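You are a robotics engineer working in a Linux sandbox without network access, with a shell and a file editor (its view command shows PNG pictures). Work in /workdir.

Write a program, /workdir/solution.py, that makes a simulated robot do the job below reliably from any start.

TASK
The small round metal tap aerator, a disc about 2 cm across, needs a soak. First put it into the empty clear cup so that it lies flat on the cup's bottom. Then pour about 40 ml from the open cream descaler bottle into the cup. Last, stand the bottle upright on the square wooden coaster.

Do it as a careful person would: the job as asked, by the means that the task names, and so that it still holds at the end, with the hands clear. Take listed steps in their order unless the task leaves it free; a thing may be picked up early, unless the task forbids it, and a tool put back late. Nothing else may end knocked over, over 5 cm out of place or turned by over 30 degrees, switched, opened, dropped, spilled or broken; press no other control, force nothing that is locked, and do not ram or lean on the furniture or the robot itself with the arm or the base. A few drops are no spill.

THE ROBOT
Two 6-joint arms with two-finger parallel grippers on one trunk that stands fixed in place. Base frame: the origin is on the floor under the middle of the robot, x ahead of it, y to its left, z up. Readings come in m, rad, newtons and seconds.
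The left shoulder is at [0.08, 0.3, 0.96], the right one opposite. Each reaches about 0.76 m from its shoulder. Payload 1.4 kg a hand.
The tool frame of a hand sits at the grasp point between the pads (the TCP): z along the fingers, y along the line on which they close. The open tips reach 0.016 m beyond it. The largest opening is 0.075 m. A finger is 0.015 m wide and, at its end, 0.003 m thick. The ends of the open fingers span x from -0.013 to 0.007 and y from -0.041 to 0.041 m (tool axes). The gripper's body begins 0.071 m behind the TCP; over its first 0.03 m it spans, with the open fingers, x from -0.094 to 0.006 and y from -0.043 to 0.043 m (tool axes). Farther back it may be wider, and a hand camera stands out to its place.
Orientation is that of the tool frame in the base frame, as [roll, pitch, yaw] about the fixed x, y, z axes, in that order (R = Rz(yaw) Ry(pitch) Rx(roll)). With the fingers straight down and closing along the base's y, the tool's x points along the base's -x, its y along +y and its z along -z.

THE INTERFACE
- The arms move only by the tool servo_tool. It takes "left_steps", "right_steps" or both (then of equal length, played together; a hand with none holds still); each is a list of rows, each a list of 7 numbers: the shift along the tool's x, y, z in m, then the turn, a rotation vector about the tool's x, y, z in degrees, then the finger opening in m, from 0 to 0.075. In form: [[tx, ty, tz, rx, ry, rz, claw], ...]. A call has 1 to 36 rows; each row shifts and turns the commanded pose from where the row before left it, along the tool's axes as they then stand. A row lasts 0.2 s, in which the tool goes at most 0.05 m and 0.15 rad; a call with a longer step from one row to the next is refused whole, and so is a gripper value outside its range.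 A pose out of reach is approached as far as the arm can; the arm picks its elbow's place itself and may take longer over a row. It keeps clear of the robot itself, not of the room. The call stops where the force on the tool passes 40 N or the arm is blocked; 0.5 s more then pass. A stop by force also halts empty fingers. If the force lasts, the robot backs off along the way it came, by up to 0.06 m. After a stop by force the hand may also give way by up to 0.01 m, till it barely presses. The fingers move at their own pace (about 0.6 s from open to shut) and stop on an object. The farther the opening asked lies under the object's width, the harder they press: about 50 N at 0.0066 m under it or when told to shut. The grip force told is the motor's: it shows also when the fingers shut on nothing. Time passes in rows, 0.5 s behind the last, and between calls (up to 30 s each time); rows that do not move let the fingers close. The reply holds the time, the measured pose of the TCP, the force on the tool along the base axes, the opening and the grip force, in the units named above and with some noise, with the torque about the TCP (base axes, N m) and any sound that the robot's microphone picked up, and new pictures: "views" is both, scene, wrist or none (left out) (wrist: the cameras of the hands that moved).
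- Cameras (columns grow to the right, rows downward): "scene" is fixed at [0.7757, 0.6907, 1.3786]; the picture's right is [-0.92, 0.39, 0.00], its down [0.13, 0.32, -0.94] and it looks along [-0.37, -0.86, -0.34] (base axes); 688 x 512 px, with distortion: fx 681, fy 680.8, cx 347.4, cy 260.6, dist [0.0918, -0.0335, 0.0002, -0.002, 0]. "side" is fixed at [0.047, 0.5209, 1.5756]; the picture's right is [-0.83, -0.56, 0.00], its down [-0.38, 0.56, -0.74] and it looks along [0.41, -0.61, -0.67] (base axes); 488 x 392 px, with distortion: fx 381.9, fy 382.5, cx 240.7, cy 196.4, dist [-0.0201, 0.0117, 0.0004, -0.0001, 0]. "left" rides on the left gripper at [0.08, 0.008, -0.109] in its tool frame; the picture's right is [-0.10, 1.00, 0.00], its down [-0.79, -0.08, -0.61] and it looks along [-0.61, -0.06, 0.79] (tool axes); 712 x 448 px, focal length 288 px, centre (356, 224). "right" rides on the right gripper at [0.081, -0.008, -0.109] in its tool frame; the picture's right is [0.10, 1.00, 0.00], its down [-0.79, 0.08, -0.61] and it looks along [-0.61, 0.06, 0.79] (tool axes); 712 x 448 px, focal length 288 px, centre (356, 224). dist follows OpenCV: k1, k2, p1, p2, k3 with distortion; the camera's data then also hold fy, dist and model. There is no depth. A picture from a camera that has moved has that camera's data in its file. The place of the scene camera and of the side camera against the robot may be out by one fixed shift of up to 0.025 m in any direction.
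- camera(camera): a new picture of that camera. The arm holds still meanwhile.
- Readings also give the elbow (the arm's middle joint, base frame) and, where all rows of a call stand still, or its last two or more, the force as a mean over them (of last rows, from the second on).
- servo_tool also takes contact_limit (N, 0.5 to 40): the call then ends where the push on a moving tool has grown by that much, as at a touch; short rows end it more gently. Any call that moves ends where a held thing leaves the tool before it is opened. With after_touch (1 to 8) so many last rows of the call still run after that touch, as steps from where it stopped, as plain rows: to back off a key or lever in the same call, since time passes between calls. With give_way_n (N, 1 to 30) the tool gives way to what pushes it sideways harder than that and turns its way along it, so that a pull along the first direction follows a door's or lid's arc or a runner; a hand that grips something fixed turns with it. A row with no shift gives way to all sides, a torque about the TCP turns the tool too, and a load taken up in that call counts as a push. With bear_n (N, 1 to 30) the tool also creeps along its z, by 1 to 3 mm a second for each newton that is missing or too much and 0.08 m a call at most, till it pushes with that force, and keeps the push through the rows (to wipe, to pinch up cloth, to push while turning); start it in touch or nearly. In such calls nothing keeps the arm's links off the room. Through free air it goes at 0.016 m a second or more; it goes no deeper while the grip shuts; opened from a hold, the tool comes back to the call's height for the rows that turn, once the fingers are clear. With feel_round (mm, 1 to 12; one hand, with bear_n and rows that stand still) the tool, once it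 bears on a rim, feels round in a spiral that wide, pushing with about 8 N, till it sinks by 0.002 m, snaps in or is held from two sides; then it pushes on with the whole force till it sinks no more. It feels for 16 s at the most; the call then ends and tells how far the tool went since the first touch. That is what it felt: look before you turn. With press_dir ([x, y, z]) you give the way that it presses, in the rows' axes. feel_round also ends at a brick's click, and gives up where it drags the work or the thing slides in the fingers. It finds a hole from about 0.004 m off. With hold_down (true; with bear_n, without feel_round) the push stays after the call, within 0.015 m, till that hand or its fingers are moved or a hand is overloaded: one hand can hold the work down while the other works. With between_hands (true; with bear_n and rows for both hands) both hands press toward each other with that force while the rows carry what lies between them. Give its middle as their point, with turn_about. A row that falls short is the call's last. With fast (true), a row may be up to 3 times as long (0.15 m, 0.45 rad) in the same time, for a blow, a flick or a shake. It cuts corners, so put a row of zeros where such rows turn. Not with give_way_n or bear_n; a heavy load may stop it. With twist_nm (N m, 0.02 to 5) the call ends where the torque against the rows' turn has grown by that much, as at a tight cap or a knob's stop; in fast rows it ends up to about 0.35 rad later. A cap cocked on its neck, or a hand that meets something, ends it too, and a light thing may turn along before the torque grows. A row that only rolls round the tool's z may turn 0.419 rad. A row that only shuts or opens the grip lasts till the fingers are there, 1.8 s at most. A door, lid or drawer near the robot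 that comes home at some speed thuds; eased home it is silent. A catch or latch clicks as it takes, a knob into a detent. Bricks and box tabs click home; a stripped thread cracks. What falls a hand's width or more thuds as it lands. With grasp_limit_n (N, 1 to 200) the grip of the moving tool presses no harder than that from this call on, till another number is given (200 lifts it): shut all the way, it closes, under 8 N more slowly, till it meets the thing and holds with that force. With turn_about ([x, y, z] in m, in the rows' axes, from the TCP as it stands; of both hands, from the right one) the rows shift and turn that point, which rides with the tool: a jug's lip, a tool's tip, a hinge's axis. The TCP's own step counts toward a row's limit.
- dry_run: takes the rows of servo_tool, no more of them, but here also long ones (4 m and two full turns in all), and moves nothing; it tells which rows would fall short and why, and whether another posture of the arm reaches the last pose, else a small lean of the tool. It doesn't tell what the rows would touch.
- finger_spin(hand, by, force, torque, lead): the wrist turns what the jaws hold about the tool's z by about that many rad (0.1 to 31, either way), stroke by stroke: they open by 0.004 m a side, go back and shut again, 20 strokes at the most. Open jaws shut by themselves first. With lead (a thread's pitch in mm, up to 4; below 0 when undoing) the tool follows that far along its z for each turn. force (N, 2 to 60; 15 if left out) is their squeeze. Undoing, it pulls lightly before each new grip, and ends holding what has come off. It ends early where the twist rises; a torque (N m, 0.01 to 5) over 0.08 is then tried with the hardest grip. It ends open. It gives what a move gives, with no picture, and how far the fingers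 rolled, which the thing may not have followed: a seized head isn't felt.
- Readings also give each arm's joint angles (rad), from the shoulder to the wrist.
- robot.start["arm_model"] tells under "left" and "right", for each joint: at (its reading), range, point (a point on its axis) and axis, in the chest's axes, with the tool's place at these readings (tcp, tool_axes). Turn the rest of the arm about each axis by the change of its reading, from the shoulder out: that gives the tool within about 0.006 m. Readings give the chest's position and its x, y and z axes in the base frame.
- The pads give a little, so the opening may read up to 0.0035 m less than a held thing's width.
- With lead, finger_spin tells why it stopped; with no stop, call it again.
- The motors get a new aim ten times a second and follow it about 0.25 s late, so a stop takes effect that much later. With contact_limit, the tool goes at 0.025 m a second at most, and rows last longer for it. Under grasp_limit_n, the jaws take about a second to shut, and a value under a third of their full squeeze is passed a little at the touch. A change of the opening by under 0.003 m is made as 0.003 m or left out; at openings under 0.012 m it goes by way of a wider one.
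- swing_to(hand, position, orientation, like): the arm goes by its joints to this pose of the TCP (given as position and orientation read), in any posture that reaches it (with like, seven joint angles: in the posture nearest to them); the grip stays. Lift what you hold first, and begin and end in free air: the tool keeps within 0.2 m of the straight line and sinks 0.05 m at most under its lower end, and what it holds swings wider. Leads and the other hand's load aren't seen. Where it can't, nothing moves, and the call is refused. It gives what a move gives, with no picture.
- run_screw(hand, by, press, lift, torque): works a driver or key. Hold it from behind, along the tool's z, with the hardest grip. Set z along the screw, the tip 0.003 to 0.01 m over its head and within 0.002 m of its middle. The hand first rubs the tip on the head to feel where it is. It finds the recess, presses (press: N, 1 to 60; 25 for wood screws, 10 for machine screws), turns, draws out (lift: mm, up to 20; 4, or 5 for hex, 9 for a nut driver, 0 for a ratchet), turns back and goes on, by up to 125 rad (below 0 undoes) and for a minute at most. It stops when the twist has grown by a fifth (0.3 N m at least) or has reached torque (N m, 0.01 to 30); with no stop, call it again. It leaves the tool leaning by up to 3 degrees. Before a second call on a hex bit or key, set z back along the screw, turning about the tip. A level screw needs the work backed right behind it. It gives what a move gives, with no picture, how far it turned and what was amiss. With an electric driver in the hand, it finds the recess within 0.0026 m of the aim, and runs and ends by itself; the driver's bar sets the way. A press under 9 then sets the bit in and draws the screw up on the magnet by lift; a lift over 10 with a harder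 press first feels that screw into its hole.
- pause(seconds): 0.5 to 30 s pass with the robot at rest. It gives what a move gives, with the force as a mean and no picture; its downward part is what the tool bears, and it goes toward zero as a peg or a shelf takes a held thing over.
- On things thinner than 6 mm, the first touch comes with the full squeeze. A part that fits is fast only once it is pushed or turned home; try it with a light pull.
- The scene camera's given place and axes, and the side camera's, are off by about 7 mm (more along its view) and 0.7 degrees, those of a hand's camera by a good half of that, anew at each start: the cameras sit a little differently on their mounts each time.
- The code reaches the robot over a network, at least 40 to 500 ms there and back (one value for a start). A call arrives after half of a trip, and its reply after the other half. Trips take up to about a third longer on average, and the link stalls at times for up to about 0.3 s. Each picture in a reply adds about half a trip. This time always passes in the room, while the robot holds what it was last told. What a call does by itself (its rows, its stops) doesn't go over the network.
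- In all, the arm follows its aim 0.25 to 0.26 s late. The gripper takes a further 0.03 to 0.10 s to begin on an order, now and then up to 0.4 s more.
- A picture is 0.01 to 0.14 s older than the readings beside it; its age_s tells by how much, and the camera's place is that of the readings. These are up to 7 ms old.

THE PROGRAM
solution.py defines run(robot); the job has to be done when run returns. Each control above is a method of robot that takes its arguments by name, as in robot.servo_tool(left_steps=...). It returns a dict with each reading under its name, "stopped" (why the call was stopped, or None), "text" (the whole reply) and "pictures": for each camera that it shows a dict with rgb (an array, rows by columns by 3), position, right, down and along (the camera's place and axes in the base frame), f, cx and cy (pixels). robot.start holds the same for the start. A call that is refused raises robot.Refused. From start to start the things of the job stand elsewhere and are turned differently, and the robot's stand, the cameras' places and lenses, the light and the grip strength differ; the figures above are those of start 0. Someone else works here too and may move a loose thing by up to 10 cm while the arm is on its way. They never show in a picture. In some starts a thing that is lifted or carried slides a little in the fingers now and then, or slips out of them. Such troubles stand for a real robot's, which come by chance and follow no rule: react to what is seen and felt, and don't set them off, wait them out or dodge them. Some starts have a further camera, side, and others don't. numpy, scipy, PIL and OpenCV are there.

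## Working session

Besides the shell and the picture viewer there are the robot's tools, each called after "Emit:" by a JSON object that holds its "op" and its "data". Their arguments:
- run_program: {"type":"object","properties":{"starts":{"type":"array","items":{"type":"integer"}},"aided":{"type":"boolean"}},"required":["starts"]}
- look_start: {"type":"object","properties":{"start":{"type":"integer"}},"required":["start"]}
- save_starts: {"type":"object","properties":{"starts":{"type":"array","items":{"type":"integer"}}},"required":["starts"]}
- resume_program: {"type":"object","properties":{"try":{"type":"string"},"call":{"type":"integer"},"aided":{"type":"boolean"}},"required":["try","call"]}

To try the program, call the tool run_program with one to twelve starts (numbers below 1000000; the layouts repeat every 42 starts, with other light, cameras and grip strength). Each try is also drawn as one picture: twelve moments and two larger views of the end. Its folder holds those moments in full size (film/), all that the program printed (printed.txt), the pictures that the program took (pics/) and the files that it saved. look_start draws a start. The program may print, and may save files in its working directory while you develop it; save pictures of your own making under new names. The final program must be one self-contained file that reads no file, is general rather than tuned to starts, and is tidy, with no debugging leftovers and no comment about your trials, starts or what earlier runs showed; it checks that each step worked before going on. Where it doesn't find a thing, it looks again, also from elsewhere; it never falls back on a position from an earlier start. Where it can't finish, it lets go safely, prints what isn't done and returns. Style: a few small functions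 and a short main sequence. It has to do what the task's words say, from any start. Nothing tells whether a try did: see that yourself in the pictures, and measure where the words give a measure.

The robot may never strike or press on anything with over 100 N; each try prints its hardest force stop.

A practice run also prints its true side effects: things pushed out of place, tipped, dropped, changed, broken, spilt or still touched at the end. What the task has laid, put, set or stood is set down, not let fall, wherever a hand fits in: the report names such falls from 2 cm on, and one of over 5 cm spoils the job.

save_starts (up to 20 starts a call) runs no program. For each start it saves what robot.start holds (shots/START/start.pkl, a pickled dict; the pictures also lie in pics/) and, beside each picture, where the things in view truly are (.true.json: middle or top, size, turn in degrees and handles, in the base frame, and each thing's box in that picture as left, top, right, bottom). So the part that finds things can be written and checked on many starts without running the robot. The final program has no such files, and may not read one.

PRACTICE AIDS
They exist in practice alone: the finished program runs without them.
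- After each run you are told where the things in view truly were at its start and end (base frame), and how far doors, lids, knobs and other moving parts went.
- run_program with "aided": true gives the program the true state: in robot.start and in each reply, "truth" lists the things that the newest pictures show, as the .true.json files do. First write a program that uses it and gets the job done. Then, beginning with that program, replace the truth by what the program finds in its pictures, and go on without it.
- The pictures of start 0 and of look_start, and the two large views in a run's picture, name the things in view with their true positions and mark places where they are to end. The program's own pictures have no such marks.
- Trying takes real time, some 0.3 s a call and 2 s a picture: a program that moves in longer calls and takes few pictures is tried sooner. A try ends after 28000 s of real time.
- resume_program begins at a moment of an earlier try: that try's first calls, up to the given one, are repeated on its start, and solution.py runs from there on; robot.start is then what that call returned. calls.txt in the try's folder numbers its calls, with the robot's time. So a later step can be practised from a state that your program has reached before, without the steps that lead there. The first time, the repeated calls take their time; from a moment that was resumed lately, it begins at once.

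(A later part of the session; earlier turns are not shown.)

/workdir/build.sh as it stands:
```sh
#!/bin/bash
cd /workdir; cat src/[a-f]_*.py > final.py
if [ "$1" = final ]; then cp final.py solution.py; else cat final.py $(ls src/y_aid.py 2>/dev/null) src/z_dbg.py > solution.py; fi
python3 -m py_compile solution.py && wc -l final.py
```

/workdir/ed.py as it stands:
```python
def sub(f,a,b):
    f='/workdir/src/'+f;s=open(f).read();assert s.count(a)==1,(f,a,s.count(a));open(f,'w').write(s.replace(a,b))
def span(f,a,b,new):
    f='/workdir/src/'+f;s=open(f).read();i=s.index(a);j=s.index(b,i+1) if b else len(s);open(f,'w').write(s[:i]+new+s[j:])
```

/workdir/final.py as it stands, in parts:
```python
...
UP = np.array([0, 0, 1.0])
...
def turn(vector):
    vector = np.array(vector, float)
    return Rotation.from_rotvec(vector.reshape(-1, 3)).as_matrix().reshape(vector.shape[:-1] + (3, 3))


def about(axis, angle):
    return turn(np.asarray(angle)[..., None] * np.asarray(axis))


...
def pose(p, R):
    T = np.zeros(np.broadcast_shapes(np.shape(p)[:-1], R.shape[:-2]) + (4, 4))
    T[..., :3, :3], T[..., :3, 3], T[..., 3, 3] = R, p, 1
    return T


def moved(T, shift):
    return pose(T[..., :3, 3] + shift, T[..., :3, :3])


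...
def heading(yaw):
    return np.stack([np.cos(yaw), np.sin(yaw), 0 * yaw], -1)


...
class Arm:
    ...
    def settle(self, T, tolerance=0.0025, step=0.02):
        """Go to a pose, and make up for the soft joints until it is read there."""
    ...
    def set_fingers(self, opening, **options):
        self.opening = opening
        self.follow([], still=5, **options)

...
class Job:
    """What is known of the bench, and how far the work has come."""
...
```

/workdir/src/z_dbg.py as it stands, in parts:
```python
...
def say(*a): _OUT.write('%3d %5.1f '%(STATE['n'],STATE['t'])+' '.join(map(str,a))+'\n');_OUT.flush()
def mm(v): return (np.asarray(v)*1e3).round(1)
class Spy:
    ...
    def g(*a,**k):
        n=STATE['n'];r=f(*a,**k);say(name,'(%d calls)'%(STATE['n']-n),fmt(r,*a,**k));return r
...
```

```bash
cd /workdir; for r in 029 030; do cat runs/$r*/out.txt | cut -c10-100 | grep -v "MOVED"; done
```

```text
 start fwd 4 side -4 z 56 tilt 0 cup [0. 0. 0.] 0 read [484.8  89.1 968.7] w 0.0207
 down fwd 3 side -4 z 54 tilt 1 cup [0. 0. 0.] 0 read [484.4  90.8 966.5] w 0.0207
 down fwd 2 side -4 z 52 tilt 1 cup [0. 0. 0.] 0 read [484.9  92.4 964.4] w 0.0207
 down fwd 2 side 0 z 52 tilt 1 cup [0. 0. 0.] 0 read [486.   94.9 964.7] w 0.0207
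 down fwd 4 side 0 z 53 tilt 0 cup [0. 0. 0.] 0 read [487.8  95.  964.8] w 0.0207
 down fwd 2 side 0 z 46 tilt 1 cup [0. 0. 0.] 0 read [486.6  96.7 958.1] w 0.0207
 down fwd 2 side 0 z 43 tilt 1 cup [0. 0. 0.] 0 read [486.6  96.6 955.5] w 0.0207
 down fwd 3 side 0 z 42 tilt 1 cup [0. 0. 0.] 0 read [487.5  96.1 954.7] w 0.0207
 down fwd 4 side 0 z 38 tilt 1 cup [0. 0. 0.] 0 read [487.6  95.9 950.6] w 0.0207
 down fwd 4 side 0 z 37 tilt 1 cup [0. 1. 0.] 1 read [487.7  94.8 948.6] w 0.0207
 down fwd 7 side -1 z 34 tilt 0 cup [-1.  2.  0.] 1 read [489.5  95.  945.1] w 0.0207
 down fwd 8 side 0 z 34 tilt 0 cup [-1.  2.  0.] 1 read [489.7  95.  945.1] w 0.0207
 down fwd 11 side 0 z 32 tilt 1 cup [-1.  2.  0.] 0 read [492.7  93.7 943. ] w 0.0207
 down fwd 11 side 0 z 32 tilt 1 cup [-1.  2.  0.] 0 read [492.5  93.4 942.6] w 0.0207
 down fwd 11 side -1 z 32 tilt 1 cup [-1.  2.  0.] 0 read [492.9  93.6 942.5] w 0.0207
 down fwd 10 side -1 z 32 tilt 2 cup [0. 2. 0.] 0 read [492.7  92.1 941.9] w 0.0207
 down fwd 11 side 0 z 32 tilt 2 cup [0. 1. 0.] 0 read [493.1  93.2 942. ] w 0.0207
 set_fingers (1 calls) left 0.025 -> 0.0216
 let go fwd 10 side 0 z 9 tilt 0 cup [0. 1. 0.] 0 read [493.3  93.2 942.2] w 0.0216
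 up fwd 10 side -1 z 9 tilt 0 cup [0. 2. 0.] 0 read [493.2  93.5 942.8] w 0.0213
 up fwd 10 side 0 z 9 tilt 2 cup [-8.  5.  2.] 2 read [486.2  96.8 945.3] w 0.0216
 up fwd 9 side -1 z 10 tilt 2 cup [-8.  5.  9.] 2 read [485.8  96.8 952.5] w 0.0216
 up fwd 10 side -1 z 8 tilt 2 cup [-7.  5. 30.] 2 read [487.6  96.6 972.8] w 0.0216
 start fwd 4 side 0 z 58 tilt 1 cup [0. 0. 0.] 0 read [443.6 -16.3 972.3] w 0.0200
 down fwd 4 side 0 z 54 tilt 1 cup [0. 0. 0.] 0 read [442.4 -15.5 968.8] w 0.0200
 down fwd 2 side 0 z 53 tilt 1 cup [0. 0. 0.] 0 read [441.6 -14.8 967.5] w 0.0200
 down fwd 2 side 0 z 52 tilt 1 cup [0. 0. 0.] 0 read [441.6 -14.8 967.4] w 0.0200
 down fwd 2 side 0 z 51 tilt 1 cup [0. 0. 0.] 0 read [442.3 -15.3 965.9] w 0.0200
 down fwd 4 side 0 z 48 tilt 1 cup [0. 0. 0.] 0 read [442.5 -14.9 962.9] w 0.0200
 down fwd 4 side 0 z 46 tilt 1 cup [-1.  0.  0.] 0 read [443.1 -16.  960. ] w 0.0200
 down fwd 7 side 0 z 43 tilt 2 cup [-1.  0.  0.] 0 read [444.5 -17.  957.9] w 0.0200
 down fwd 7 side 0 z 43 tilt 2 cup [-1.  1.  0.] 1 read [444.4 -16.9 957.7] w 0.0200
 down fwd 7 side 0 z 43 tilt 3 cup [-2.  1.  1.] 1 read [443.5 -16.7 957.7] w 0.0200
 down fwd 6 side 0 z 43 tilt 4 cup [-2.  1.  1.] 3 read [442.8 -15.5 957.6] w 0.0200
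 down fwd 7 side 0 z 43 tilt 5 cup [-2.  1.  1.] 3 read [443.2 -15.8 957.5] w 0.0200
 set_fingers (1 calls) left 0.024 -> 0.0239
 let go fwd 7 side 0 z 9 tilt 0 cup [-4.  2.  0.] 0 read [442.8 -16.3 958. ] w 0.0239
 up fwd 9 side 0 z 9 tilt 6 cup [-7.  4.  3.] 6 read [438.3 -12.8 958.3] w 0.0239
 up fwd 7 side 0 z 9 tilt 0 cup [-14.  10.   0.] 0 read [432.7  -7.5 963.1] w 0.0239
 up fwd 7 side 0 z 9 tilt 0 cup [-14.  10.   0.] 0 read [433.1  -8.  973.6] w 0.0239
 up fwd 7 side 0 z 9 tilt 0 cup [-14.  10.   0.] 0 read [432.8  -7.3 994.4] w 0.0239
```

```bash
cd /workdir; cat > src/y_aid.py <<'E'

def run(robot):
    job=Job(robot);arm=min(job.arms.values(),key=lambda a:a.width);arm.opening=0;g=np.random.default_rng(int.from_bytes(__import__('os').urandom(4),'big'))
    def rel(): return np.subtract(TRUTH['aerator']['centre'],TRUTH['cup']['centre'])+[0,0,.03]
    robot.camera(camera=arm.name);yaw=np.arctan2(arm.pose[1,2],arm.pose[0,2]);way=heading(yaw);c0=np.array(TRUTH['cup']['centre']);tilt=np.degrees(np.arccos(-arm.pose[2,2]))
    def show(tag): r=rel();say(tag,'%d fwd %d side %d z %d'%(tilt,r@way*1e3,r@np.cross(UP,way)*1e3,r[2]*1e3),'tilt',TRUTH['aerator']['tilt'],TRUTH['aerator']['yaw']-round(np.degrees(yaw)),'cup',mm(TRUTH['cup']['centre']-c0),TRUTH['cup']['tilt'])
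    goal=np.interp(tilt,[23,34,51],[.04,.047,.052])*UP+.004*way+g.normal(0,.0015,3)
    T=pose(arm.pose[:3,3]+goal-rel(),turn(g.normal(0,.025,3))@arm.pose[:3,:3]);arm.settle(T,.002,.006);show('DROP')
    arm.set_fingers(arm.width+.005);show('DROP')
E
./build.sh
```

```text
1029 final.py
```

Emit:
{"op": "resume_program", "data": {"try": "019_start12", "call": 38, "aided": true}}

```text
start 12: the program ran to its end; ended at 80 s after 3 calls; force stops 0; side effects: none; picture: runs/031_start12/film.png
truly, at the start (base frame, m): tap aerator middle [0.687, 0.137, 0.906], turned -90.0 degrees; dosing cup middle [0.525, -0.035, 0.93], turned 12.0 degrees; descaler bottle middle [0.694, -0.066, 0.965], turned -49.0 degrees; split wooden coaster middle [0.522, -0.171, 0.906], turned -54.0 degrees; touch-up paint tray middle [0.53, 0.41, 0.91], turned -90.0 degrees; paint pad middle [0.53, 0.184, 0.927], turned -90.0 degrees; right tool drawer middle [0.636, -0.28, 0.761], slid to 0.0 (shut 0.0, open 0.336); left tool drawer middle [0.636, 0.38, 0.761], slid to 0.0 (shut 0.0, open 0.336); pressure sprayer middle [0.63, -0.437, 1.006], turned -90.0 degrees; trimmer battery middle [0.58, 0.55, 0.932], turned -90.0 degrees; glue gun switch middle [0.722, 0.312, 0.935], turned to -0.0 degrees (shut 0.0, open 40.0); glue gun middle [0.769, 0.3, 0.915], turned -90.0 degrees; sprayer vent key middle [0.676, -0.436, 1.056], slid to -0.0 (shut 0.0, open 0.003); sprayer pump handle middle [0.63, -0.436, 1.141], slid to -0.0 (shut 0.0, open 0.09); glue gun trigger middle [0.772, 0.317, 0.915], slid to -0.0 (shut 0.0, open 0.014); sprayer thumb trigger middle [0.63, -0.498, 1.105], slid to -0.0 (shut 0.0, open 0.003)
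truly, at the end (base frame, m): tap aerator middle [0.529, -0.035, 0.91], turned -146.0 degrees; dosing cup middle [0.525, -0.034, 0.93], turned 12.0 degrees; descaler bottle middle [0.694, -0.066, 0.965], turned -49.0 degrees; split wooden coaster middle [0.522, -0.171, 0.906], turned -54.0 degrees; paint pad middle [0.53, 0.184, 0.927], turned -90.0 degrees; descaler cap middle [0.8, -0.08, 0.91], turned 0.0 degrees; right tool drawer middle [0.636, -0.28, 0.761], slid to 0.0 (shut 0.0, open 0.336); sprayer pump handle middle [0.63, -0.436, 1.141], slid to -0.0 (shut 0.0, open 0.09); lantern middle [0.87, 0.1, 0.966], turned 0.0 degrees; lantern switch middle [0.887, 0.052, 0.928], turned to 0.0 degrees (shut 0.0, open 40.0); rechargeable battery middle [0.9, -0.02, 0.925], turned 0.0 degrees; rechargeable battery middle [0.9, 0.02, 0.925], turned 0.0 degrees; glue gun switch middle [0.722, 0.312, 0.935], turned to -0.0 degrees (shut 0.0, open 40.0); lantern battery bay spring contact middle [0.904, 0.077, 0.958], slid to -0.0 (shut 0.0, open 0.004); pressure sprayer middle [0.63, -0.437, 1.006], turned -90.0 degrees; sprayer thumb trigger middle [0.63, -0.498, 1.105], slid to -0.0 (shut 0.0, open 0.003)
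truly, parts that move: right tool drawer slides from 0 (shut) to 336 (open) mm: 0 at the start, 0 to 0 on the way, 0 at the end; left tool drawer slides from 0 (shut) to 336 (open) mm: 0 at the start, 0 to 0 on the way, 0 at the end; glue gun switch turns from 0 (shut) to 40 (open) degrees: -0 at the start, -0 to -0 on the way, -0 at the end; sprayer vent key slides from 0 (shut) to 3 (open) mm: -0 at the start, -0 to -0 on the way, -0 at the end; sprayer pump handle slides from 0 (shut) to 90 (open) mm: -0 at the start, -0 to -0 on the way, -0 at the end; glue gun trigger slides from 0 (shut) to 14 (open) mm: -0 at the start, -0 to -0 on the way, -0 at the end; sprayer thumb trigger slides from 0 (shut) to 3 (open) mm: -0 at the start, -0 to -0 on the way, -0 at the end; lantern switch turns from 0 (shut) to 40 (open) degrees: 0 at the start, 0 to 0 on the way, 0 at the end
```

Emit:
{"op": "resume_program", "data": {"try": "019_start12", "call": 38, "aided": true}}

```text
start 12: the program ran to its end; ended at 82 s after 7 calls; force stops 0; side effects: none; picture: runs/032_start12/film.png
truly, at the start (base frame, m): tap aerator middle [0.687, 0.137, 0.906], turned -90.0 degrees; dosing cup middle [0.525, -0.035, 0.93], turned 12.0 degrees; descaler bottle middle [0.694, -0.066, 0.965], turned -49.0 degrees; split wooden coaster middle [0.522, -0.171, 0.906], turned -54.0 degrees; touch-up paint tray middle [0.53, 0.41, 0.91], turned -90.0 degrees; paint pad middle [0.53, 0.184, 0.927], turned -90.0 degrees; right tool drawer middle [0.636, -0.28, 0.761], slid to 0.0 (shut 0.0, open 0.336); left tool drawer middle [0.636, 0.38, 0.761], slid to 0.0 (shut 0.0, open 0.336); pressure sprayer middle [0.63, -0.437, 1.006], turned -90.0 degrees;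 trimmer battery middle [0.58, 0.55, 0.932], turned -90.0 degrees; glue gun switch middle [0.722, 0.312, 0.935], turned to -0.0 degrees (shut 0.0, open 40.0); glue gun middle [0.769, 0.3, 0.915], turned -90.0 degrees; sprayer vent key middle [0.676, -0.436, 1.056], slid to -0.0 (shut 0.0, open 0.003); sprayer pump handle middle [0.63, -0.436, 1.141], slid to -0.0 (shut 0.0, open 0.09); glue gun trigger middle [0.772, 0.317, 0.915], slid to -0.0 (shut 0.0, open 0.014); sprayer thumb trigger middle [0.63, -0.498, 1.105], slid to -0.0 (shut 0.0, open 0.003)
truly, at the end (base frame, m): tap aerator middle [0.536, -0.034, 0.91], turned -142.0 degrees; dosing cup middle [0.526, -0.031, 0.93], turned 13.0 degrees; descaler bottle middle [0.694, -0.066, 0.965], turned -49.0 degrees; split wooden coaster middle [0.522, -0.171, 0.906], turned -54.0 degrees; paint pad middle [0.53, 0.184, 0.927], turned -90.0 degrees; descaler cap middle [0.8, -0.08, 0.91], turned 0.0 degrees; right tool drawer middle [0.636, -0.28, 0.761], slid to 0.0 (shut 0.0, open 0.336); sprayer pump handle middle [0.63, -0.436, 1.141], slid to -0.0 (shut 0.0, open 0.09); lantern middle [0.87, 0.1, 0.966], turned 0.0 degrees; lantern switch middle [0.887, 0.052, 0.928], turned to 0.0 degrees (shut 0.0, open 40.0); rechargeable battery middle [0.9, -0.02, 0.925], turned 0.0 degrees; rechargeable battery middle [0.9, 0.02, 0.925], turned 0.0 degrees; lantern battery bay spring contact middle [0.904, 0.077, 0.958], slid to -0.0 (shut 0.0, open 0.004); glue gun switch middle [0.722, 0.312, 0.935], turned to -0.0 degrees (shut 0.0, open 40.0); glue gun middle [0.769, 0.3, 0.915], turned -90.0 degrees; pressure sprayer middle [0.63, -0.437, 1.006], turned -90.0 degrees
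truly, parts that move: right tool drawer slides from 0 (shut) to 336 (open) mm: 0 at the start, 0 to 0 on the way, 0 at the end; left tool drawer slides from 0 (shut) to 336 (open) mm: 0 at the start, 0 to 0 on the way, 0 at the end; glue gun switch turns from 0 (shut) to 40 (open) degrees: -0 at the start, -0 to -0 on the way, -0 at the end; sprayer vent key slides from 0 (shut) to 3 (open) mm: -0 at the start, -0 to -0 on the way, -0 at the end; sprayer pump handle slides from 0 (shut) to 90 (open) mm: -0 at the start, -0 to -0 on the way, -0 at the end; glue gun trigger slides from 0 (shut) to 14 (open) mm: -0 at the start, -0 to -0 on the way, -0 at the end; sprayer thumb trigger slides from 0 (shut) to 3 (open) mm: -0 at the start, -0 to -0 on the way, -0 at the end; lantern switch turns from 0 (shut) to 40 (open) degrees: 0 at the start, 0 to 0 on the way, 0 at the end
```

Emit:
{"op": "resume_program", "data": {"try": "019_start12", "call": 38, "aided": true}}

```text
start 12: the program ran to its end; ended at 79 s after 3 calls; force stops 0; side effects: none; picture: runs/033_start12/film.png
truly, at the start (base frame, m): tap aerator middle [0.687, 0.137, 0.906], turned -90.0 degrees; dosing cup middle [0.525, -0.035, 0.93], turned 12.0 degrees; descaler bottle middle [0.694, -0.066, 0.965], turned -49.0 degrees; split wooden coaster middle [0.522, -0.171, 0.906], turned -54.0 degrees; touch-up paint tray middle [0.53, 0.41, 0.91], turned -90.0 degrees; paint pad middle [0.53, 0.184, 0.927], turned -90.0 degrees; right tool drawer middle [0.636, -0.28, 0.761], slid to 0.0 (shut 0.0, open 0.336); left tool drawer middle [0.636, 0.38, 0.761], slid to 0.0 (shut 0.0, open 0.336); pressure sprayer middle [0.63, -0.437, 1.006], turned -90.0 degrees;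 trimmer battery middle [0.58, 0.55, 0.932], turned -90.0 degrees; glue gun switch middle [0.722, 0.312, 0.935], turned to -0.0 degrees (shut 0.0, open 40.0); glue gun middle [0.769, 0.3, 0.915], turned -90.0 degrees; sprayer vent key middle [0.676, -0.436, 1.056], slid to -0.0 (shut 0.0, open 0.003); sprayer pump handle middle [0.63, -0.436, 1.141], slid to -0.0 (shut 0.0, open 0.09); glue gun trigger middle [0.772, 0.317, 0.915], slid to -0.0 (shut 0.0, open 0.014); sprayer thumb trigger middle [0.63, -0.498, 1.105], slid to -0.0 (shut 0.0, open 0.003)
truly, at the end (base frame, m): tap aerator middle [0.528, -0.037, 0.91], turned -146.0 degrees; dosing cup middle [0.523, -0.035, 0.93], turned 13.0 degrees; descaler bottle middle [0.694, -0.066, 0.965], turned -49.0 degrees; split wooden coaster middle [0.522, -0.171, 0.906], turned -54.0 degrees; paint pad middle [0.53, 0.184, 0.927], turned -90.0 degrees; descaler cap middle [0.8, -0.08, 0.91], turned 0.0 degrees; right tool drawer middle [0.636, -0.28, 0.761], slid to 0.0 (shut 0.0, open 0.336); sprayer pump handle middle [0.63, -0.436, 1.141], slid to -0.0 (shut 0.0, open 0.09); lantern middle [0.87, 0.1, 0.966], turned 0.0 degrees; lantern switch middle [0.887, 0.052, 0.928], turned to 0.0 degrees (shut 0.0, open 40.0); rechargeable battery middle [0.9, -0.02, 0.925], turned 0.0 degrees; rechargeable battery middle [0.9, 0.02, 0.925], turned 0.0 degrees; lantern battery bay spring contact middle [0.904, 0.077, 0.958], slid to -0.0 (shut 0.0, open 0.004); pressure sprayer middle [0.63, -0.437, 1.006], turned -90.0 degrees; sprayer thumb trigger middle [0.63, -0.498, 1.105], slid to -0.0 (shut 0.0, open 0.003); glue gun switch middle [0.722, 0.312, 0.935], turned to -0.0 degrees (shut 0.0, open 40.0)
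truly, parts that move: right tool drawer slides from 0 (shut) to 336 (open) mm: 0 at the start, 0 to 0 on the way, 0 at the end; left tool drawer slides from 0 (shut) to 336 (open) mm: 0 at the start, 0 to 0 on the way, 0 at the end; glue gun switch turns from 0 (shut) to 40 (open) degrees: -0 at the start, -0 to -0 on the way, -0 at the end; sprayer vent key slides from 0 (shut) to 3 (open) mm: -0 at the start, -0 to -0 on the way, -0 at the end; sprayer pump handle slides from 0 (shut) to 90 (open) mm: -0 at the start, -0 to -0 on the way, -0 at the end; glue gun trigger slides from 0 (shut) to 14 (open) mm: -0 at the start, -0 to -0 on the way, -0 at the end; sprayer thumb trigger slides from 0 (shut) to 3 (open) mm: -0 at the start, -0 to -0 on the way, -0 at the end; lantern switch turns from 0 (shut) to 40 (open) degrees: 0 at the start, 0 to 0 on the way, 0 at the end
```

Emit:
{"op": "resume_program", "data": {"try": "019_start12", "call": 38, "aided": true}}

```text
start 12: the program ran to its end; ended at 80 s after 4 calls; force stops 0; side effects: none; picture: runs/034_start12/film.png
truly, at the start (base frame, m): tap aerator middle [0.687, 0.137, 0.906], turned -90.0 degrees; dosing cup middle [0.525, -0.035, 0.93], turned 12.0 degrees; descaler bottle middle [0.694, -0.066, 0.965], turned -49.0 degrees; split wooden coaster middle [0.522, -0.171, 0.906], turned -54.0 degrees; touch-up paint tray middle [0.53, 0.41, 0.91], turned -90.0 degrees; paint pad middle [0.53, 0.184, 0.927], turned -90.0 degrees; right tool drawer middle [0.636, -0.28, 0.761], slid to 0.0 (shut 0.0, open 0.336); left tool drawer middle [0.636, 0.38, 0.761], slid to 0.0 (shut 0.0, open 0.336); pressure sprayer middle [0.63, -0.437, 1.006], turned -90.0 degrees;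 trimmer battery middle [0.58, 0.55, 0.932], turned -90.0 degrees; glue gun switch middle [0.722, 0.312, 0.935], turned to -0.0 degrees (shut 0.0, open 40.0); glue gun middle [0.769, 0.3, 0.915], turned -90.0 degrees; sprayer vent key middle [0.676, -0.436, 1.056], slid to -0.0 (shut 0.0, open 0.003); sprayer pump handle middle [0.63, -0.436, 1.141], slid to -0.0 (shut 0.0, open 0.09); glue gun trigger middle [0.772, 0.317, 0.915], slid to -0.0 (shut 0.0, open 0.014); sprayer thumb trigger middle [0.63, -0.498, 1.105], slid to -0.0 (shut 0.0, open 0.003)
truly, at the end (base frame, m): tap aerator middle [0.52, -0.028, 0.914], turned -51.0 degrees; dosing cup middle [0.524, -0.034, 0.93], turned 12.0 degrees; descaler bottle middle [0.694, -0.066, 0.965], turned -49.0 degrees; split wooden coaster middle [0.522, -0.171, 0.906], turned -54.0 degrees; paint pad middle [0.53, 0.184, 0.927], turned -90.0 degrees; descaler cap middle [0.8, -0.08, 0.91], turned 0.0 degrees; right tool drawer middle [0.636, -0.28, 0.761], slid to 0.0 (shut 0.0, open 0.336); sprayer pump handle middle [0.63, -0.436, 1.141], slid to -0.0 (shut 0.0, open 0.09); lantern middle [0.87, 0.1, 0.966], turned 0.0 degrees; lantern switch middle [0.887, 0.052, 0.928], turned to 0.0 degrees (shut 0.0, open 40.0); rechargeable battery middle [0.9, -0.02, 0.925], turned 0.0 degrees; rechargeable battery middle [0.9, 0.02, 0.925], turned 0.0 degrees; lantern battery bay spring contact middle [0.904, 0.077, 0.958], slid to -0.0 (shut 0.0, open 0.004); glue gun switch middle [0.722, 0.312, 0.935], turned to -0.0 degrees (shut 0.0, open 40.0); pressure sprayer middle [0.63, -0.437, 1.006], turned -90.0 degrees; sprayer thumb trigger middle [0.63, -0.498, 1.105], slid to -0.0 (shut 0.0, open 0.003)
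truly, parts that move: right tool drawer slides from 0 (shut) to 336 (open) mm: 0 at the start, 0 to 0 on the way, 0 at the end; left tool drawer slides from 0 (shut) to 336 (open) mm: 0 at the start, 0 to 0 on the way, 0 at the end; glue gun switch turns from 0 (shut) to 40 (open) degrees: -0 at the start, -0 to -0 on the way, -0 at the end; sprayer vent key slides from 0 (shut) to 3 (open) mm: -0 at the start, -0 to -0 on the way, -0 at the end; sprayer pump handle slides from 0 (shut) to 90 (open) mm: -0 at the start, -0 to -0 on the way, -0 at the end; glue gun trigger slides from 0 (shut) to 14 (open) mm: -0 at the start, -0 to -0 on the way, -0 at the end; sprayer thumb trigger slides from 0 (shut) to 3 (open) mm: -0 at the start, -0 to -0 on the way, -0 at the end; lantern switch turns from 0 (shut) to 40 (open) degrees: 0 at the start, 0 to 0 on the way, 0 at the end
```

Emit:
{"op": "resume_program", "data": {"try": "019_start12", "call": 38, "aided": true}}

```text
start 12: the program ran to its end; ended at 80 s after 4 calls; force stops 0; side effects: none; picture: runs/035_start12/film.png
truly, at the start (base frame, m): tap aerator middle [0.687, 0.137, 0.906], turned -90.0 degrees; dosing cup middle [0.525, -0.035, 0.93], turned 12.0 degrees; descaler bottle middle [0.694, -0.066, 0.965], turned -49.0 degrees; split wooden coaster middle [0.522, -0.171, 0.906], turned -54.0 degrees; touch-up paint tray middle [0.53, 0.41, 0.91], turned -90.0 degrees; paint pad middle [0.53, 0.184, 0.927], turned -90.0 degrees; right tool drawer middle [0.636, -0.28, 0.761], slid to 0.0 (shut 0.0, open 0.336); left tool drawer middle [0.636, 0.38, 0.761], slid to 0.0 (shut 0.0, open 0.336); pressure sprayer middle [0.63, -0.437, 1.006], turned -90.0 degrees;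 trimmer battery middle [0.58, 0.55, 0.932], turned -90.0 degrees; glue gun switch middle [0.722, 0.312, 0.935], turned to -0.0 degrees (shut 0.0, open 40.0); glue gun middle [0.769, 0.3, 0.915], turned -90.0 degrees; sprayer vent key middle [0.676, -0.436, 1.056], slid to -0.0 (shut 0.0, open 0.003); sprayer pump handle middle [0.63, -0.436, 1.141], slid to -0.0 (shut 0.0, open 0.09); glue gun trigger middle [0.772, 0.317, 0.915], slid to -0.0 (shut 0.0, open 0.014); sprayer thumb trigger middle [0.63, -0.498, 1.105], slid to -0.0 (shut 0.0, open 0.003)
truly, at the end (base frame, m): tap aerator middle [0.521, -0.036, 0.91], turned -136.0 degrees; dosing cup middle [0.526, -0.032, 0.93], turned 11.0 degrees; descaler bottle middle [0.694, -0.066, 0.965], turned -49.0 degrees; split wooden coaster middle [0.522, -0.171, 0.906], turned -54.0 degrees; paint pad middle [0.53, 0.184, 0.927], turned -90.0 degrees; descaler cap middle [0.8, -0.08, 0.91], turned 0.0 degrees; right tool drawer middle [0.636, -0.28, 0.761], slid to 0.0 (shut 0.0, open 0.336); sprayer pump handle middle [0.63, -0.436, 1.141], slid to -0.0 (shut 0.0, open 0.09); lantern middle [0.87, 0.1, 0.966], turned 0.0 degrees; lantern switch middle [0.887, 0.052, 0.928], turned to 0.0 degrees (shut 0.0, open 40.0); rechargeable battery middle [0.9, -0.02, 0.925], turned 0.0 degrees; rechargeable battery middle [0.9, 0.02, 0.925], turned 0.0 degrees; glue gun switch middle [0.722, 0.312, 0.935], turned to -0.0 degrees (shut 0.0, open 40.0); lantern battery bay spring contact middle [0.904, 0.077, 0.958], slid to -0.0 (shut 0.0, open 0.004); pressure sprayer middle [0.63, -0.437, 1.006], turned -90.0 degrees; sprayer thumb trigger middle [0.63, -0.498, 1.105], slid to -0.0 (shut 0.0, open 0.003)
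truly, parts that move: right tool drawer slides from 0 (shut) to 336 (open) mm: 0 at the start, 0 to 0 on the way, 0 at the end; left tool drawer slides from 0 (shut) to 336 (open) mm: 0 at the start, 0 to 0 on the way, 0 at the end; glue gun switch turns from 0 (shut) to 40 (open) degrees: -0 at the start, -0 to -0 on the way, -0 at the end; sprayer vent key slides from 0 (shut) to 3 (open) mm: -0 at the start, -0 to -0 on the way, -0 at the end; sprayer pump handle slides from 0 (shut) to 90 (open) mm: -0 at the start, -0 to -0 on the way, -0 at the end; glue gun trigger slides from 0 (shut) to 14 (open) mm: -0 at the start, -0 to -0 on the way, -0 at the end; sprayer thumb trigger slides from 0 (shut) to 3 (open) mm: -0 at the start, -0 to -0 on the way, -0 at the end; lantern switch turns from 0 (shut) to 40 (open) degrees: 0 at the start, 0 to 0 on the way, 0 at the end
```

Emit:
{"op": "resume_program", "data": {"try": "019_start12", "call": 38, "aided": true}}

```text
start 12: the program ran to its end; ended at 79 s after 3 calls; force stops 0; side effects: none; picture: runs/036_start12/film.png
truly, at the start (base frame, m): tap aerator middle [0.687, 0.137, 0.906], turned -90.0 degrees; dosing cup middle [0.525, -0.035, 0.93], turned 12.0 degrees; descaler bottle middle [0.694, -0.066, 0.965], turned -49.0 degrees; split wooden coaster middle [0.522, -0.171, 0.906], turned -54.0 degrees; touch-up paint tray middle [0.53, 0.41, 0.91], turned -90.0 degrees; paint pad middle [0.53, 0.184, 0.927], turned -90.0 degrees; right tool drawer middle [0.636, -0.28, 0.761], slid to 0.0 (shut 0.0, open 0.336); left tool drawer middle [0.636, 0.38, 0.761], slid to 0.0 (shut 0.0, open 0.336); pressure sprayer middle [0.63, -0.437, 1.006], turned -90.0 degrees;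 trimmer battery middle [0.58, 0.55, 0.932], turned -90.0 degrees; glue gun switch middle [0.722, 0.312, 0.935], turned to -0.0 degrees (shut 0.0, open 40.0); glue gun middle [0.769, 0.3, 0.915], turned -90.0 degrees; sprayer vent key middle [0.676, -0.436, 1.056], slid to -0.0 (shut 0.0, open 0.003); sprayer pump handle middle [0.63, -0.436, 1.141], slid to -0.0 (shut 0.0, open 0.09); glue gun trigger middle [0.772, 0.317, 0.915], slid to -0.0 (shut 0.0, open 0.014); sprayer thumb trigger middle [0.63, -0.498, 1.105], slid to -0.0 (shut 0.0, open 0.003)
truly, at the end (base frame, m): tap aerator middle [0.53, -0.038, 0.91], turned -145.0 degrees; dosing cup middle [0.524, -0.034, 0.93], turned 14.0 degrees; descaler bottle middle [0.694, -0.066, 0.965], turned -49.0 degrees; split wooden coaster middle [0.522, -0.171, 0.906], turned -54.0 degrees; paint pad middle [0.53, 0.184, 0.927], turned -90.0 degrees; descaler cap middle [0.8, -0.08, 0.91], turned 0.0 degrees; right tool drawer middle [0.636, -0.28, 0.761], slid to 0.0 (shut 0.0, open 0.336); sprayer pump handle middle [0.63, -0.436, 1.141], slid to -0.0 (shut 0.0, open 0.09); lantern middle [0.87, 0.1, 0.966], turned 0.0 degrees; lantern switch middle [0.887, 0.052, 0.928], turned to 0.0 degrees (shut 0.0, open 40.0); rechargeable battery middle [0.9, -0.02, 0.925], turned 0.0 degrees; rechargeable battery middle [0.9, 0.02, 0.925], turned 0.0 degrees; lantern battery bay spring contact middle [0.904, 0.077, 0.958], slid to -0.0 (shut 0.0, open 0.004); pressure sprayer middle [0.63, -0.437, 1.006], turned -90.0 degrees; glue gun switch middle [0.722, 0.312, 0.935], turned to -0.0 degrees (shut 0.0, open 40.0); sprayer thumb trigger middle [0.63, -0.498, 1.105], slid to -0.0 (shut 0.0, open 0.003)
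truly, parts that move: right tool drawer slides from 0 (shut) to 336 (open) mm: 0 at the start, 0 to 0 on the way, 0 at the end; left tool drawer slides from 0 (shut) to 336 (open) mm: 0 at the start, 0 to 0 on the way, 0 at the end; glue gun switch turns from 0 (shut) to 40 (open) degrees: -0 at the start, -0 to -0 on the way, -0 at the end; sprayer vent key slides from 0 (shut) to 3 (open) mm: -0 at the start, -0 to -0 on the way, -0 at the end; sprayer pump handle slides from 0 (shut) to 90 (open) mm: -0 at the start, -0 to -0 on the way, -0 at the end; glue gun trigger slides from 0 (shut) to 14 (open) mm: -0 at the start, -0 to -0 on the way, -0 at the end; sprayer thumb trigger slides from 0 (shut) to 3 (open) mm: -0 at the start, -0 to -0 on the way, -0 at the end; lantern switch turns from 0 (shut) to 40 (open) degrees: 0 at the start, 0 to 0 on the way, 0 at the end
```

```bash
cd /workdir; grep -h DROP runs/03[1-9]*/out.txt | cut -c15-100 | paste - -
```

```text
 55 fwd 3 side 2 z 51 tilt 1 -110.0 cup [0. 0. 0.] 0	 55 fwd 3 side 1 z 9 tilt 0 -109.0 cup [0. 1. 0.] 0
 55 fwd 9 side 4 z 47 tilt 6 -106.0 cup [-1.  3.  2.] 4	 55 fwd 9 side 3 z 9 tilt 0 -105.0 cup [1. 4. 0.] 0
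 55 fwd 4 side 0 z 49 tilt 2 -109.0 cup [0. 0. 0.] 0	 55 fwd 5 side 1 z 9 tilt 0 -109.0 cup [-2.  0.  0.] 0
 55 fwd 3 side 1 z 50 tilt 3 -110.0 cup [0. 0. 0.] 0	 55 fwd -6 side 2 z 13 tilt 90 -14.0 cup [-1.  1.  0.] 0
 55 fwd 3 side 3 z 52 tilt 4 -109.0 cup [0. 1. 0.] 0	 55 fwd -1 side -6 z 9 tilt 0 -99.0 cup [1. 3. 0.] 0
 55 fwd 4 side 0 z 51 tilt 3 -108.0 cup [0. 0. 0.] 0	 55 fwd 7 side 0 z 9 tilt 0 -108.0 cup [-1.  1.  0.] 0
```

```bash
cd /workdir; python3 - <<'E'
from ed import *
sub('y_aid.py',"[.04,.047,.052])*UP+.004*way+g.normal(0,.0015,3)","[.037,.044,.052])*UP+.007*way+g.normal(0,.001,3)")
sub('y_aid.py',"turn(g.normal(0,.025,3))@arm.pose[:3,:3]);","about(np.cross(UP,way),g.choice([-1,1,1])*g.uniform(.08,.12))@arm.pose[:3,:3]);")
sub('y_aid.py',"arm.settle(T,.002,.006)","arm.settle(moved(T,.014*UP),.002,.006);T=moved(arm.pose,goal-rel());arm.settle(T,.002,.006)")
E
./build.sh
```

```text
1029 final.py
```

Emit:
{"op": "resume_program", "data": {"try": "014_start5", "call": 40, "aided": true}}

```text
start 5: the program ran to its end; ended at 60 s after 5 calls; force stops 0; side effects: none; picture: runs/037_start5/film.png
truly, at the start (base frame, m): tap aerator middle [0.591, 0.228, 0.906], turned -162.0 degrees; dosing cup middle [0.491, 0.092, 0.93], turned 99.0 degrees; descaler bottle middle [0.719, -0.106, 0.965], turned -155.0 degrees; split wooden coaster middle [0.599, -0.186, 0.906], turned -89.0 degrees; paint pad middle [0.53, 0.249, 0.927], turned -90.0 degrees; pressure sprayer middle [0.63, -0.372, 1.006], turned -90.0 degrees; touch-up paint tray middle [0.53, 0.56, 0.91], turned -90.0 degrees; right tool drawer middle [0.636, -0.13, 0.761], slid to 0.0 (shut 0.0, open 0.336); sprayer vent key middle [0.676, -0.371, 1.056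], slid to -0.0 (shut 0.0, open 0.003); dish soap bottle flip lid middle [0.234, -0.582, 0.776], turned to -0.0 degrees (shut 0.0, open 150.0); sprayer thumb trigger middle [0.63, -0.433, 1.105], slid to -0.0 (shut 0.0, open 0.003); soap bar middle [0.219, -0.586, 0.973], turned 179.0 degrees; sprayer pump handle middle [0.63, -0.371, 1.141], slid to -0.0 (shut 0.0, open 0.09); left tool drawer middle [0.636, 0.53, 0.761], slid to 0.0 (shut 0.0, open 0.336); soap bar middle [0.216, -0.586, 1.0], turned -177.0 degrees; glue gun switch middle [0.722, 0.462, 0.935], turned to -0.0 degrees (shut 0.0, open 40.0)
truly, at the end (base frame, m): tap aerator middle [0.496, 0.089, 0.91], turned 150.0 degrees; dosing cup middle [0.491, 0.092, 0.93], turned 99.0 degrees; descaler bottle middle [0.719, -0.106, 0.965], turned -155.0 degrees; split wooden coaster middle [0.599, -0.186, 0.906], turned -89.0 degrees; paint pad middle [0.528, 0.249, 0.927], turned -90.0 degrees; descaler cap middle [0.8, 0.07, 0.91], turned 0.0 degrees; sprayer pump handle middle [0.63, -0.371, 1.141], slid to -0.0 (shut 0.0, open 0.09); right tool drawer middle [0.636, -0.13, 0.761], slid to 0.0 (shut 0.0, open 0.336); sprayer thumb trigger middle [0.63, -0.433, 1.105], slid to -0.0 (shut 0.0, open 0.003); pressure sprayer middle [0.63, -0.372, 1.006], turned -90.0 degrees; sprayer vent key middle [0.676, -0.371, 1.056], slid to -0.0 (shut 0.0, open 0.003); soap bar middle [0.216, -0.586, 1.0], turned -177.0 degrees; soap bar middle [0.219, -0.586, 0.973], turned 179.0 degrees; lantern middle [0.87, 0.25, 0.966], turned 0.0 degrees; lantern switch middle [0.887, 0.202, 0.928], turned to 0.0 degrees (shut 0.0, open 40.0); rechargeable battery middle [0.9, 0.13, 0.925], turned 0.0 degrees
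truly, parts that move: right tool drawer slides from 0 (shut) to 336 (open) mm: 0 at the start, 0 to 0 on the way, 0 at the end; sprayer vent key slides from 0 (shut) to 3 (open) mm: -0 at the start, -0 to -0 on the way, -0 at the end; dish soap bottle flip lid turns from 0 (shut) to 150 (open) degrees: -0 at the start, -0 to -0 on the way, -0 at the end; sprayer thumb trigger slides from 0 (shut) to 3 (open) mm: -0 at the start, -0 to -0 on the way, -0 at the end; sprayer pump handle slides from 0 (shut) to 90 (open) mm: -0 at the start, -0 to -0 on the way, -0 at the end; left tool drawer slides from 0 (shut) to 336 (open) mm: 0 at the start, 0 to 0 on the way, 0 at the end; glue gun switch turns from 0 (shut) to 40 (open) degrees: -0 at the start, -0 to -0 on the way, -0 at the end; lantern switch turns from 0 (shut) to 40 (open) degrees: 0 at the start, 0 to 0 on the way, 0 at the end
```

Emit:
{"op": "resume_program", "data": {"try": "014_start5", "call": 40, "aided": true}}

```text
start 5: the program ran to its end; ended at 59 s after 7 calls; force stops 0; side effects: dose cup is still touched; picture: runs/038_start5/film.png
truly, at the start (base frame, m): tap aerator middle [0.591, 0.228, 0.906], turned -162.0 degrees; dosing cup middle [0.491, 0.092, 0.93], turned 99.0 degrees; descaler bottle middle [0.719, -0.106, 0.965], turned -155.0 degrees; split wooden coaster middle [0.599, -0.186, 0.906], turned -89.0 degrees; paint pad middle [0.53, 0.249, 0.927], turned -90.0 degrees; pressure sprayer middle [0.63, -0.372, 1.006], turned -90.0 degrees; touch-up paint tray middle [0.53, 0.56, 0.91], turned -90.0 degrees; right tool drawer middle [0.636, -0.13, 0.761], slid to 0.0 (shut 0.0, open 0.336); sprayer vent key middle [0.676, -0.371, 1.056], slid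 to -0.0 (shut 0.0, open 0.003); dish soap bottle flip lid middle [0.234, -0.582, 0.776], turned to -0.0 degrees (shut 0.0, open 150.0); sprayer thumb trigger middle [0.63, -0.433, 1.105], slid to -0.0 (shut 0.0, open 0.003); soap bar middle [0.219, -0.586, 0.973], turned 179.0 degrees; sprayer pump handle middle [0.63, -0.371, 1.141], slid to -0.0 (shut 0.0, open 0.09); left tool drawer middle [0.636, 0.53, 0.761], slid to 0.0 (shut 0.0, open 0.336); soap bar middle [0.216, -0.586, 1.0], turned -177.0 degrees; glue gun switch middle [0.722, 0.462, 0.935], turned to -0.0 degrees (shut 0.0, open 40.0)
truly, at the end (base frame, m): tap aerator middle [0.495, 0.087, 0.91], turned 150.0 degrees; dosing cup middle [0.488, 0.092, 0.93], turned 101.0 degrees; descaler bottle middle [0.719, -0.106, 0.965], turned -155.0 degrees; split wooden coaster middle [0.599, -0.186, 0.906], turned -89.0 degrees; paint pad middle [0.528, 0.249, 0.927], turned -90.0 degrees; descaler cap middle [0.8, 0.07, 0.91], turned 0.0 degrees; sprayer pump handle middle [0.63, -0.371, 1.141], slid to -0.0 (shut 0.0, open 0.09); right tool drawer middle [0.636, -0.13, 0.761], slid to 0.0 (shut 0.0, open 0.336); sprayer thumb trigger middle [0.63, -0.433, 1.105], slid to -0.0 (shut 0.0, open 0.003); pressure sprayer middle [0.63, -0.372, 1.006], turned -90.0 degrees; sprayer vent key middle [0.676, -0.371, 1.056], slid to -0.0 (shut 0.0, open 0.003); soap bar middle [0.216, -0.586, 1.0], turned -177.0 degrees; soap bar middle [0.219, -0.586, 0.973], turned 179.0 degrees; lantern middle [0.87, 0.25, 0.966], turned 0.0 degrees; lantern switch middle [0.887, 0.202, 0.928], turned to 0.0 degrees (shut 0.0, open 40.0); rechargeable battery middle [0.9, 0.13, 0.925], turned 0.0 degrees
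truly, parts that move: right tool drawer slides from 0 (shut) to 336 (open) mm: 0 at the start, 0 to 0 on the way, 0 at the end; sprayer vent key slides from 0 (shut) to 3 (open) mm: -0 at the start, -0 to -0 on the way, -0 at the end; dish soap bottle flip lid turns from 0 (shut) to 150 (open) degrees: -0 at the start, -0 to -0 on the way, -0 at the end; sprayer thumb trigger slides from 0 (shut) to 3 (open) mm: -0 at the start, -0 to -0 on the way, -0 at the end; sprayer pump handle slides from 0 (shut) to 90 (open) mm: -0 at the start, -0 to -0 on the way, -0 at the end; left tool drawer slides from 0 (shut) to 336 (open) mm: 0 at the start, 0 to 0 on the way, 0 at the end; glue gun switch turns from 0 (shut) to 40 (open) degrees: -0 at the start, -0 to -0 on the way, -0 at the end; lantern switch turns from 0 (shut) to 40 (open) degrees: 0 at the start, 0 to 0 on the way, 0 at the end
```

Emit:
{"op": "resume_program", "data": {"try": "014_start5", "call": 40, "aided": true}}

```text
start 5: the program ran to its end; ended at 61 s after 9 calls; force stops 0; side effects: none; picture: runs/039_start5/film.png
truly, at the start (base frame, m): tap aerator middle [0.591, 0.228, 0.906], turned -162.0 degrees; dosing cup middle [0.491, 0.092, 0.93], turned 99.0 degrees; descaler bottle middle [0.719, -0.106, 0.965], turned -155.0 degrees; split wooden coaster middle [0.599, -0.186, 0.906], turned -89.0 degrees; paint pad middle [0.53, 0.249, 0.927], turned -90.0 degrees; pressure sprayer middle [0.63, -0.372, 1.006], turned -90.0 degrees; touch-up paint tray middle [0.53, 0.56, 0.91], turned -90.0 degrees; right tool drawer middle [0.636, -0.13, 0.761], slid to 0.0 (shut 0.0, open 0.336); sprayer vent key middle [0.676, -0.371, 1.056], slid to -0.0 (shut 0.0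, open 0.003); dish soap bottle flip lid middle [0.234, -0.582, 0.776], turned to -0.0 degrees (shut 0.0, open 150.0); sprayer thumb trigger middle [0.63, -0.433, 1.105], slid to -0.0 (shut 0.0, open 0.003); soap bar middle [0.219, -0.586, 0.973], turned 179.0 degrees; sprayer pump handle middle [0.63, -0.371, 1.141], slid to -0.0 (shut 0.0, open 0.09); left tool drawer middle [0.636, 0.53, 0.761], slid to 0.0 (shut 0.0, open 0.336); soap bar middle [0.216, -0.586, 1.0], turned -177.0 degrees; glue gun switch middle [0.722, 0.462, 0.935], turned to -0.0 degrees (shut 0.0, open 40.0)
truly, at the end (base frame, m): tap aerator middle [0.501, 0.09, 0.91], turned 151.0 degrees; dosing cup middle [0.49, 0.091, 0.93], turned 100.0 degrees; descaler bottle middle [0.719, -0.106, 0.965], turned -155.0 degrees; split wooden coaster middle [0.599, -0.186, 0.906], turned -89.0 degrees; paint pad middle [0.528, 0.249, 0.927], turned -90.0 degrees; descaler cap middle [0.8, 0.07, 0.91], turned 0.0 degrees; sprayer pump handle middle [0.63, -0.371, 1.141], slid to -0.0 (shut 0.0, open 0.09); right tool drawer middle [0.636, -0.13, 0.761], slid to 0.0 (shut 0.0, open 0.336); sprayer thumb trigger middle [0.63, -0.433, 1.105], slid to -0.0 (shut 0.0, open 0.003); pressure sprayer middle [0.63, -0.372, 1.006], turned -90.0 degrees; sprayer vent key middle [0.676, -0.371, 1.056], slid to -0.0 (shut 0.0, open 0.003); soap bar middle [0.216, -0.586, 1.0], turned -177.0 degrees; soap bar middle [0.219, -0.586, 0.973], turned 179.0 degrees; lantern middle [0.87, 0.25, 0.966], turned 0.0 degrees; lantern switch middle [0.887, 0.202, 0.928], turned to 0.0 degrees (shut 0.0, open 40.0); rechargeable battery middle [0.9, 0.13, 0.925], turned 0.0 degrees
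truly, parts that move: right tool drawer slides from 0 (shut) to 336 (open) mm: 0 at the start, 0 to 0 on the way, 0 at the end; sprayer vent key slides from 0 (shut) to 3 (open) mm: -0 at the start, -0 to -0 on the way, -0 at the end; dish soap bottle flip lid turns from 0 (shut) to 150 (open) degrees: -0 at the start, -0 to -0 on the way, -0 at the end; sprayer thumb trigger slides from 0 (shut) to 3 (open) mm: -0 at the start, -0 to -0 on the way, -0 at the end; sprayer pump handle slides from 0 (shut) to 90 (open) mm: -0 at the start, -0 to -0 on the way, -0 at the end; left tool drawer slides from 0 (shut) to 336 (open) mm: 0 at the start, 0 to 0 on the way, 0 at the end; glue gun switch turns from 0 (shut) to 40 (open) degrees: -0 at the start, -0 to -0 on the way, -0 at the end; lantern switch turns from 0 (shut) to 40 (open) degrees: 0 at the start, 0 to 0 on the way, 0 at the end
```

Emit:
{"op": "resume_program", "data": {"try": "014_start5", "call": 40, "aided": true}}

```text
start 5: the program ran to its end; ended at 61 s after 5 calls; force stops 0; side effects: none; picture: runs/040_start5/film.png
truly, at the start (base frame, m): tap aerator middle [0.591, 0.228, 0.906], turned -162.0 degrees; dosing cup middle [0.491, 0.092, 0.93], turned 99.0 degrees; descaler bottle middle [0.719, -0.106, 0.965], turned -155.0 degrees; split wooden coaster middle [0.599, -0.186, 0.906], turned -89.0 degrees; paint pad middle [0.53, 0.249, 0.927], turned -90.0 degrees; pressure sprayer middle [0.63, -0.372, 1.006], turned -90.0 degrees; touch-up paint tray middle [0.53, 0.56, 0.91], turned -90.0 degrees; right tool drawer middle [0.636, -0.13, 0.761], slid to 0.0 (shut 0.0, open 0.336); sprayer vent key middle [0.676, -0.371, 1.056], slid to -0.0 (shut 0.0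, open 0.003); dish soap bottle flip lid middle [0.234, -0.582, 0.776], turned to -0.0 degrees (shut 0.0, open 150.0); sprayer thumb trigger middle [0.63, -0.433, 1.105], slid to -0.0 (shut 0.0, open 0.003); soap bar middle [0.219, -0.586, 0.973], turned 179.0 degrees; sprayer pump handle middle [0.63, -0.371, 1.141], slid to -0.0 (shut 0.0, open 0.09); left tool drawer middle [0.636, 0.53, 0.761], slid to 0.0 (shut 0.0, open 0.336); soap bar middle [0.216, -0.586, 1.0], turned -177.0 degrees; glue gun switch middle [0.722, 0.462, 0.935], turned to -0.0 degrees (shut 0.0, open 40.0)
truly, at the end (base frame, m): tap aerator middle [0.499, 0.089, 0.91], turned 150.0 degrees; dosing cup middle [0.493, 0.092, 0.93], turned 98.0 degrees; descaler bottle middle [0.719, -0.106, 0.965], turned -155.0 degrees; split wooden coaster middle [0.599, -0.186, 0.906], turned -89.0 degrees; paint pad middle [0.528, 0.249, 0.927], turned -90.0 degrees; descaler cap middle [0.8, 0.07, 0.91], turned 0.0 degrees; sprayer pump handle middle [0.63, -0.371, 1.141], slid to -0.0 (shut 0.0, open 0.09); right tool drawer middle [0.636, -0.13, 0.761], slid to 0.0 (shut 0.0, open 0.336); sprayer thumb trigger middle [0.63, -0.433, 1.105], slid to -0.0 (shut 0.0, open 0.003); pressure sprayer middle [0.63, -0.372, 1.006], turned -90.0 degrees; sprayer vent key middle [0.676, -0.371, 1.056], slid to -0.0 (shut 0.0, open 0.003); soap bar middle [0.216, -0.586, 1.0], turned -177.0 degrees; soap bar middle [0.219, -0.586, 0.973], turned 179.0 degrees; lantern middle [0.87, 0.25, 0.966], turned 0.0 degrees; lantern switch middle [0.887, 0.202, 0.928], turned to 0.0 degrees (shut 0.0, open 40.0); rechargeable battery middle [0.9, 0.13, 0.925], turned 0.0 degrees
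truly, parts that move: right tool drawer slides from 0 (shut) to 336 (open) mm: 0 at the start, 0 to 0 on the way, 0 at the end; sprayer vent key slides from 0 (shut) to 3 (open) mm: -0 at the start, -0 to -0 on the way, -0 at the end; dish soap bottle flip lid turns from 0 (shut) to 150 (open) degrees: -0 at the start, -0 to -0 on the way, -0 at the end; sprayer thumb trigger slides from 0 (shut) to 3 (open) mm: -0 at the start, -0 to -0 on the way, -0 at the end; sprayer pump handle slides from 0 (shut) to 90 (open) mm: -0 at the start, -0 to -0 on the way, -0 at the end; left tool drawer slides from 0 (shut) to 336 (open) mm: 0 at the start, 0 to 0 on the way, 0 at the end; glue gun switch turns from 0 (shut) to 40 (open) degrees: -0 at the start, -0 to -0 on the way, -0 at the end; lantern switch turns from 0 (shut) to 40 (open) degrees: 0 at the start, 0 to 0 on the way, 0 at the end
```

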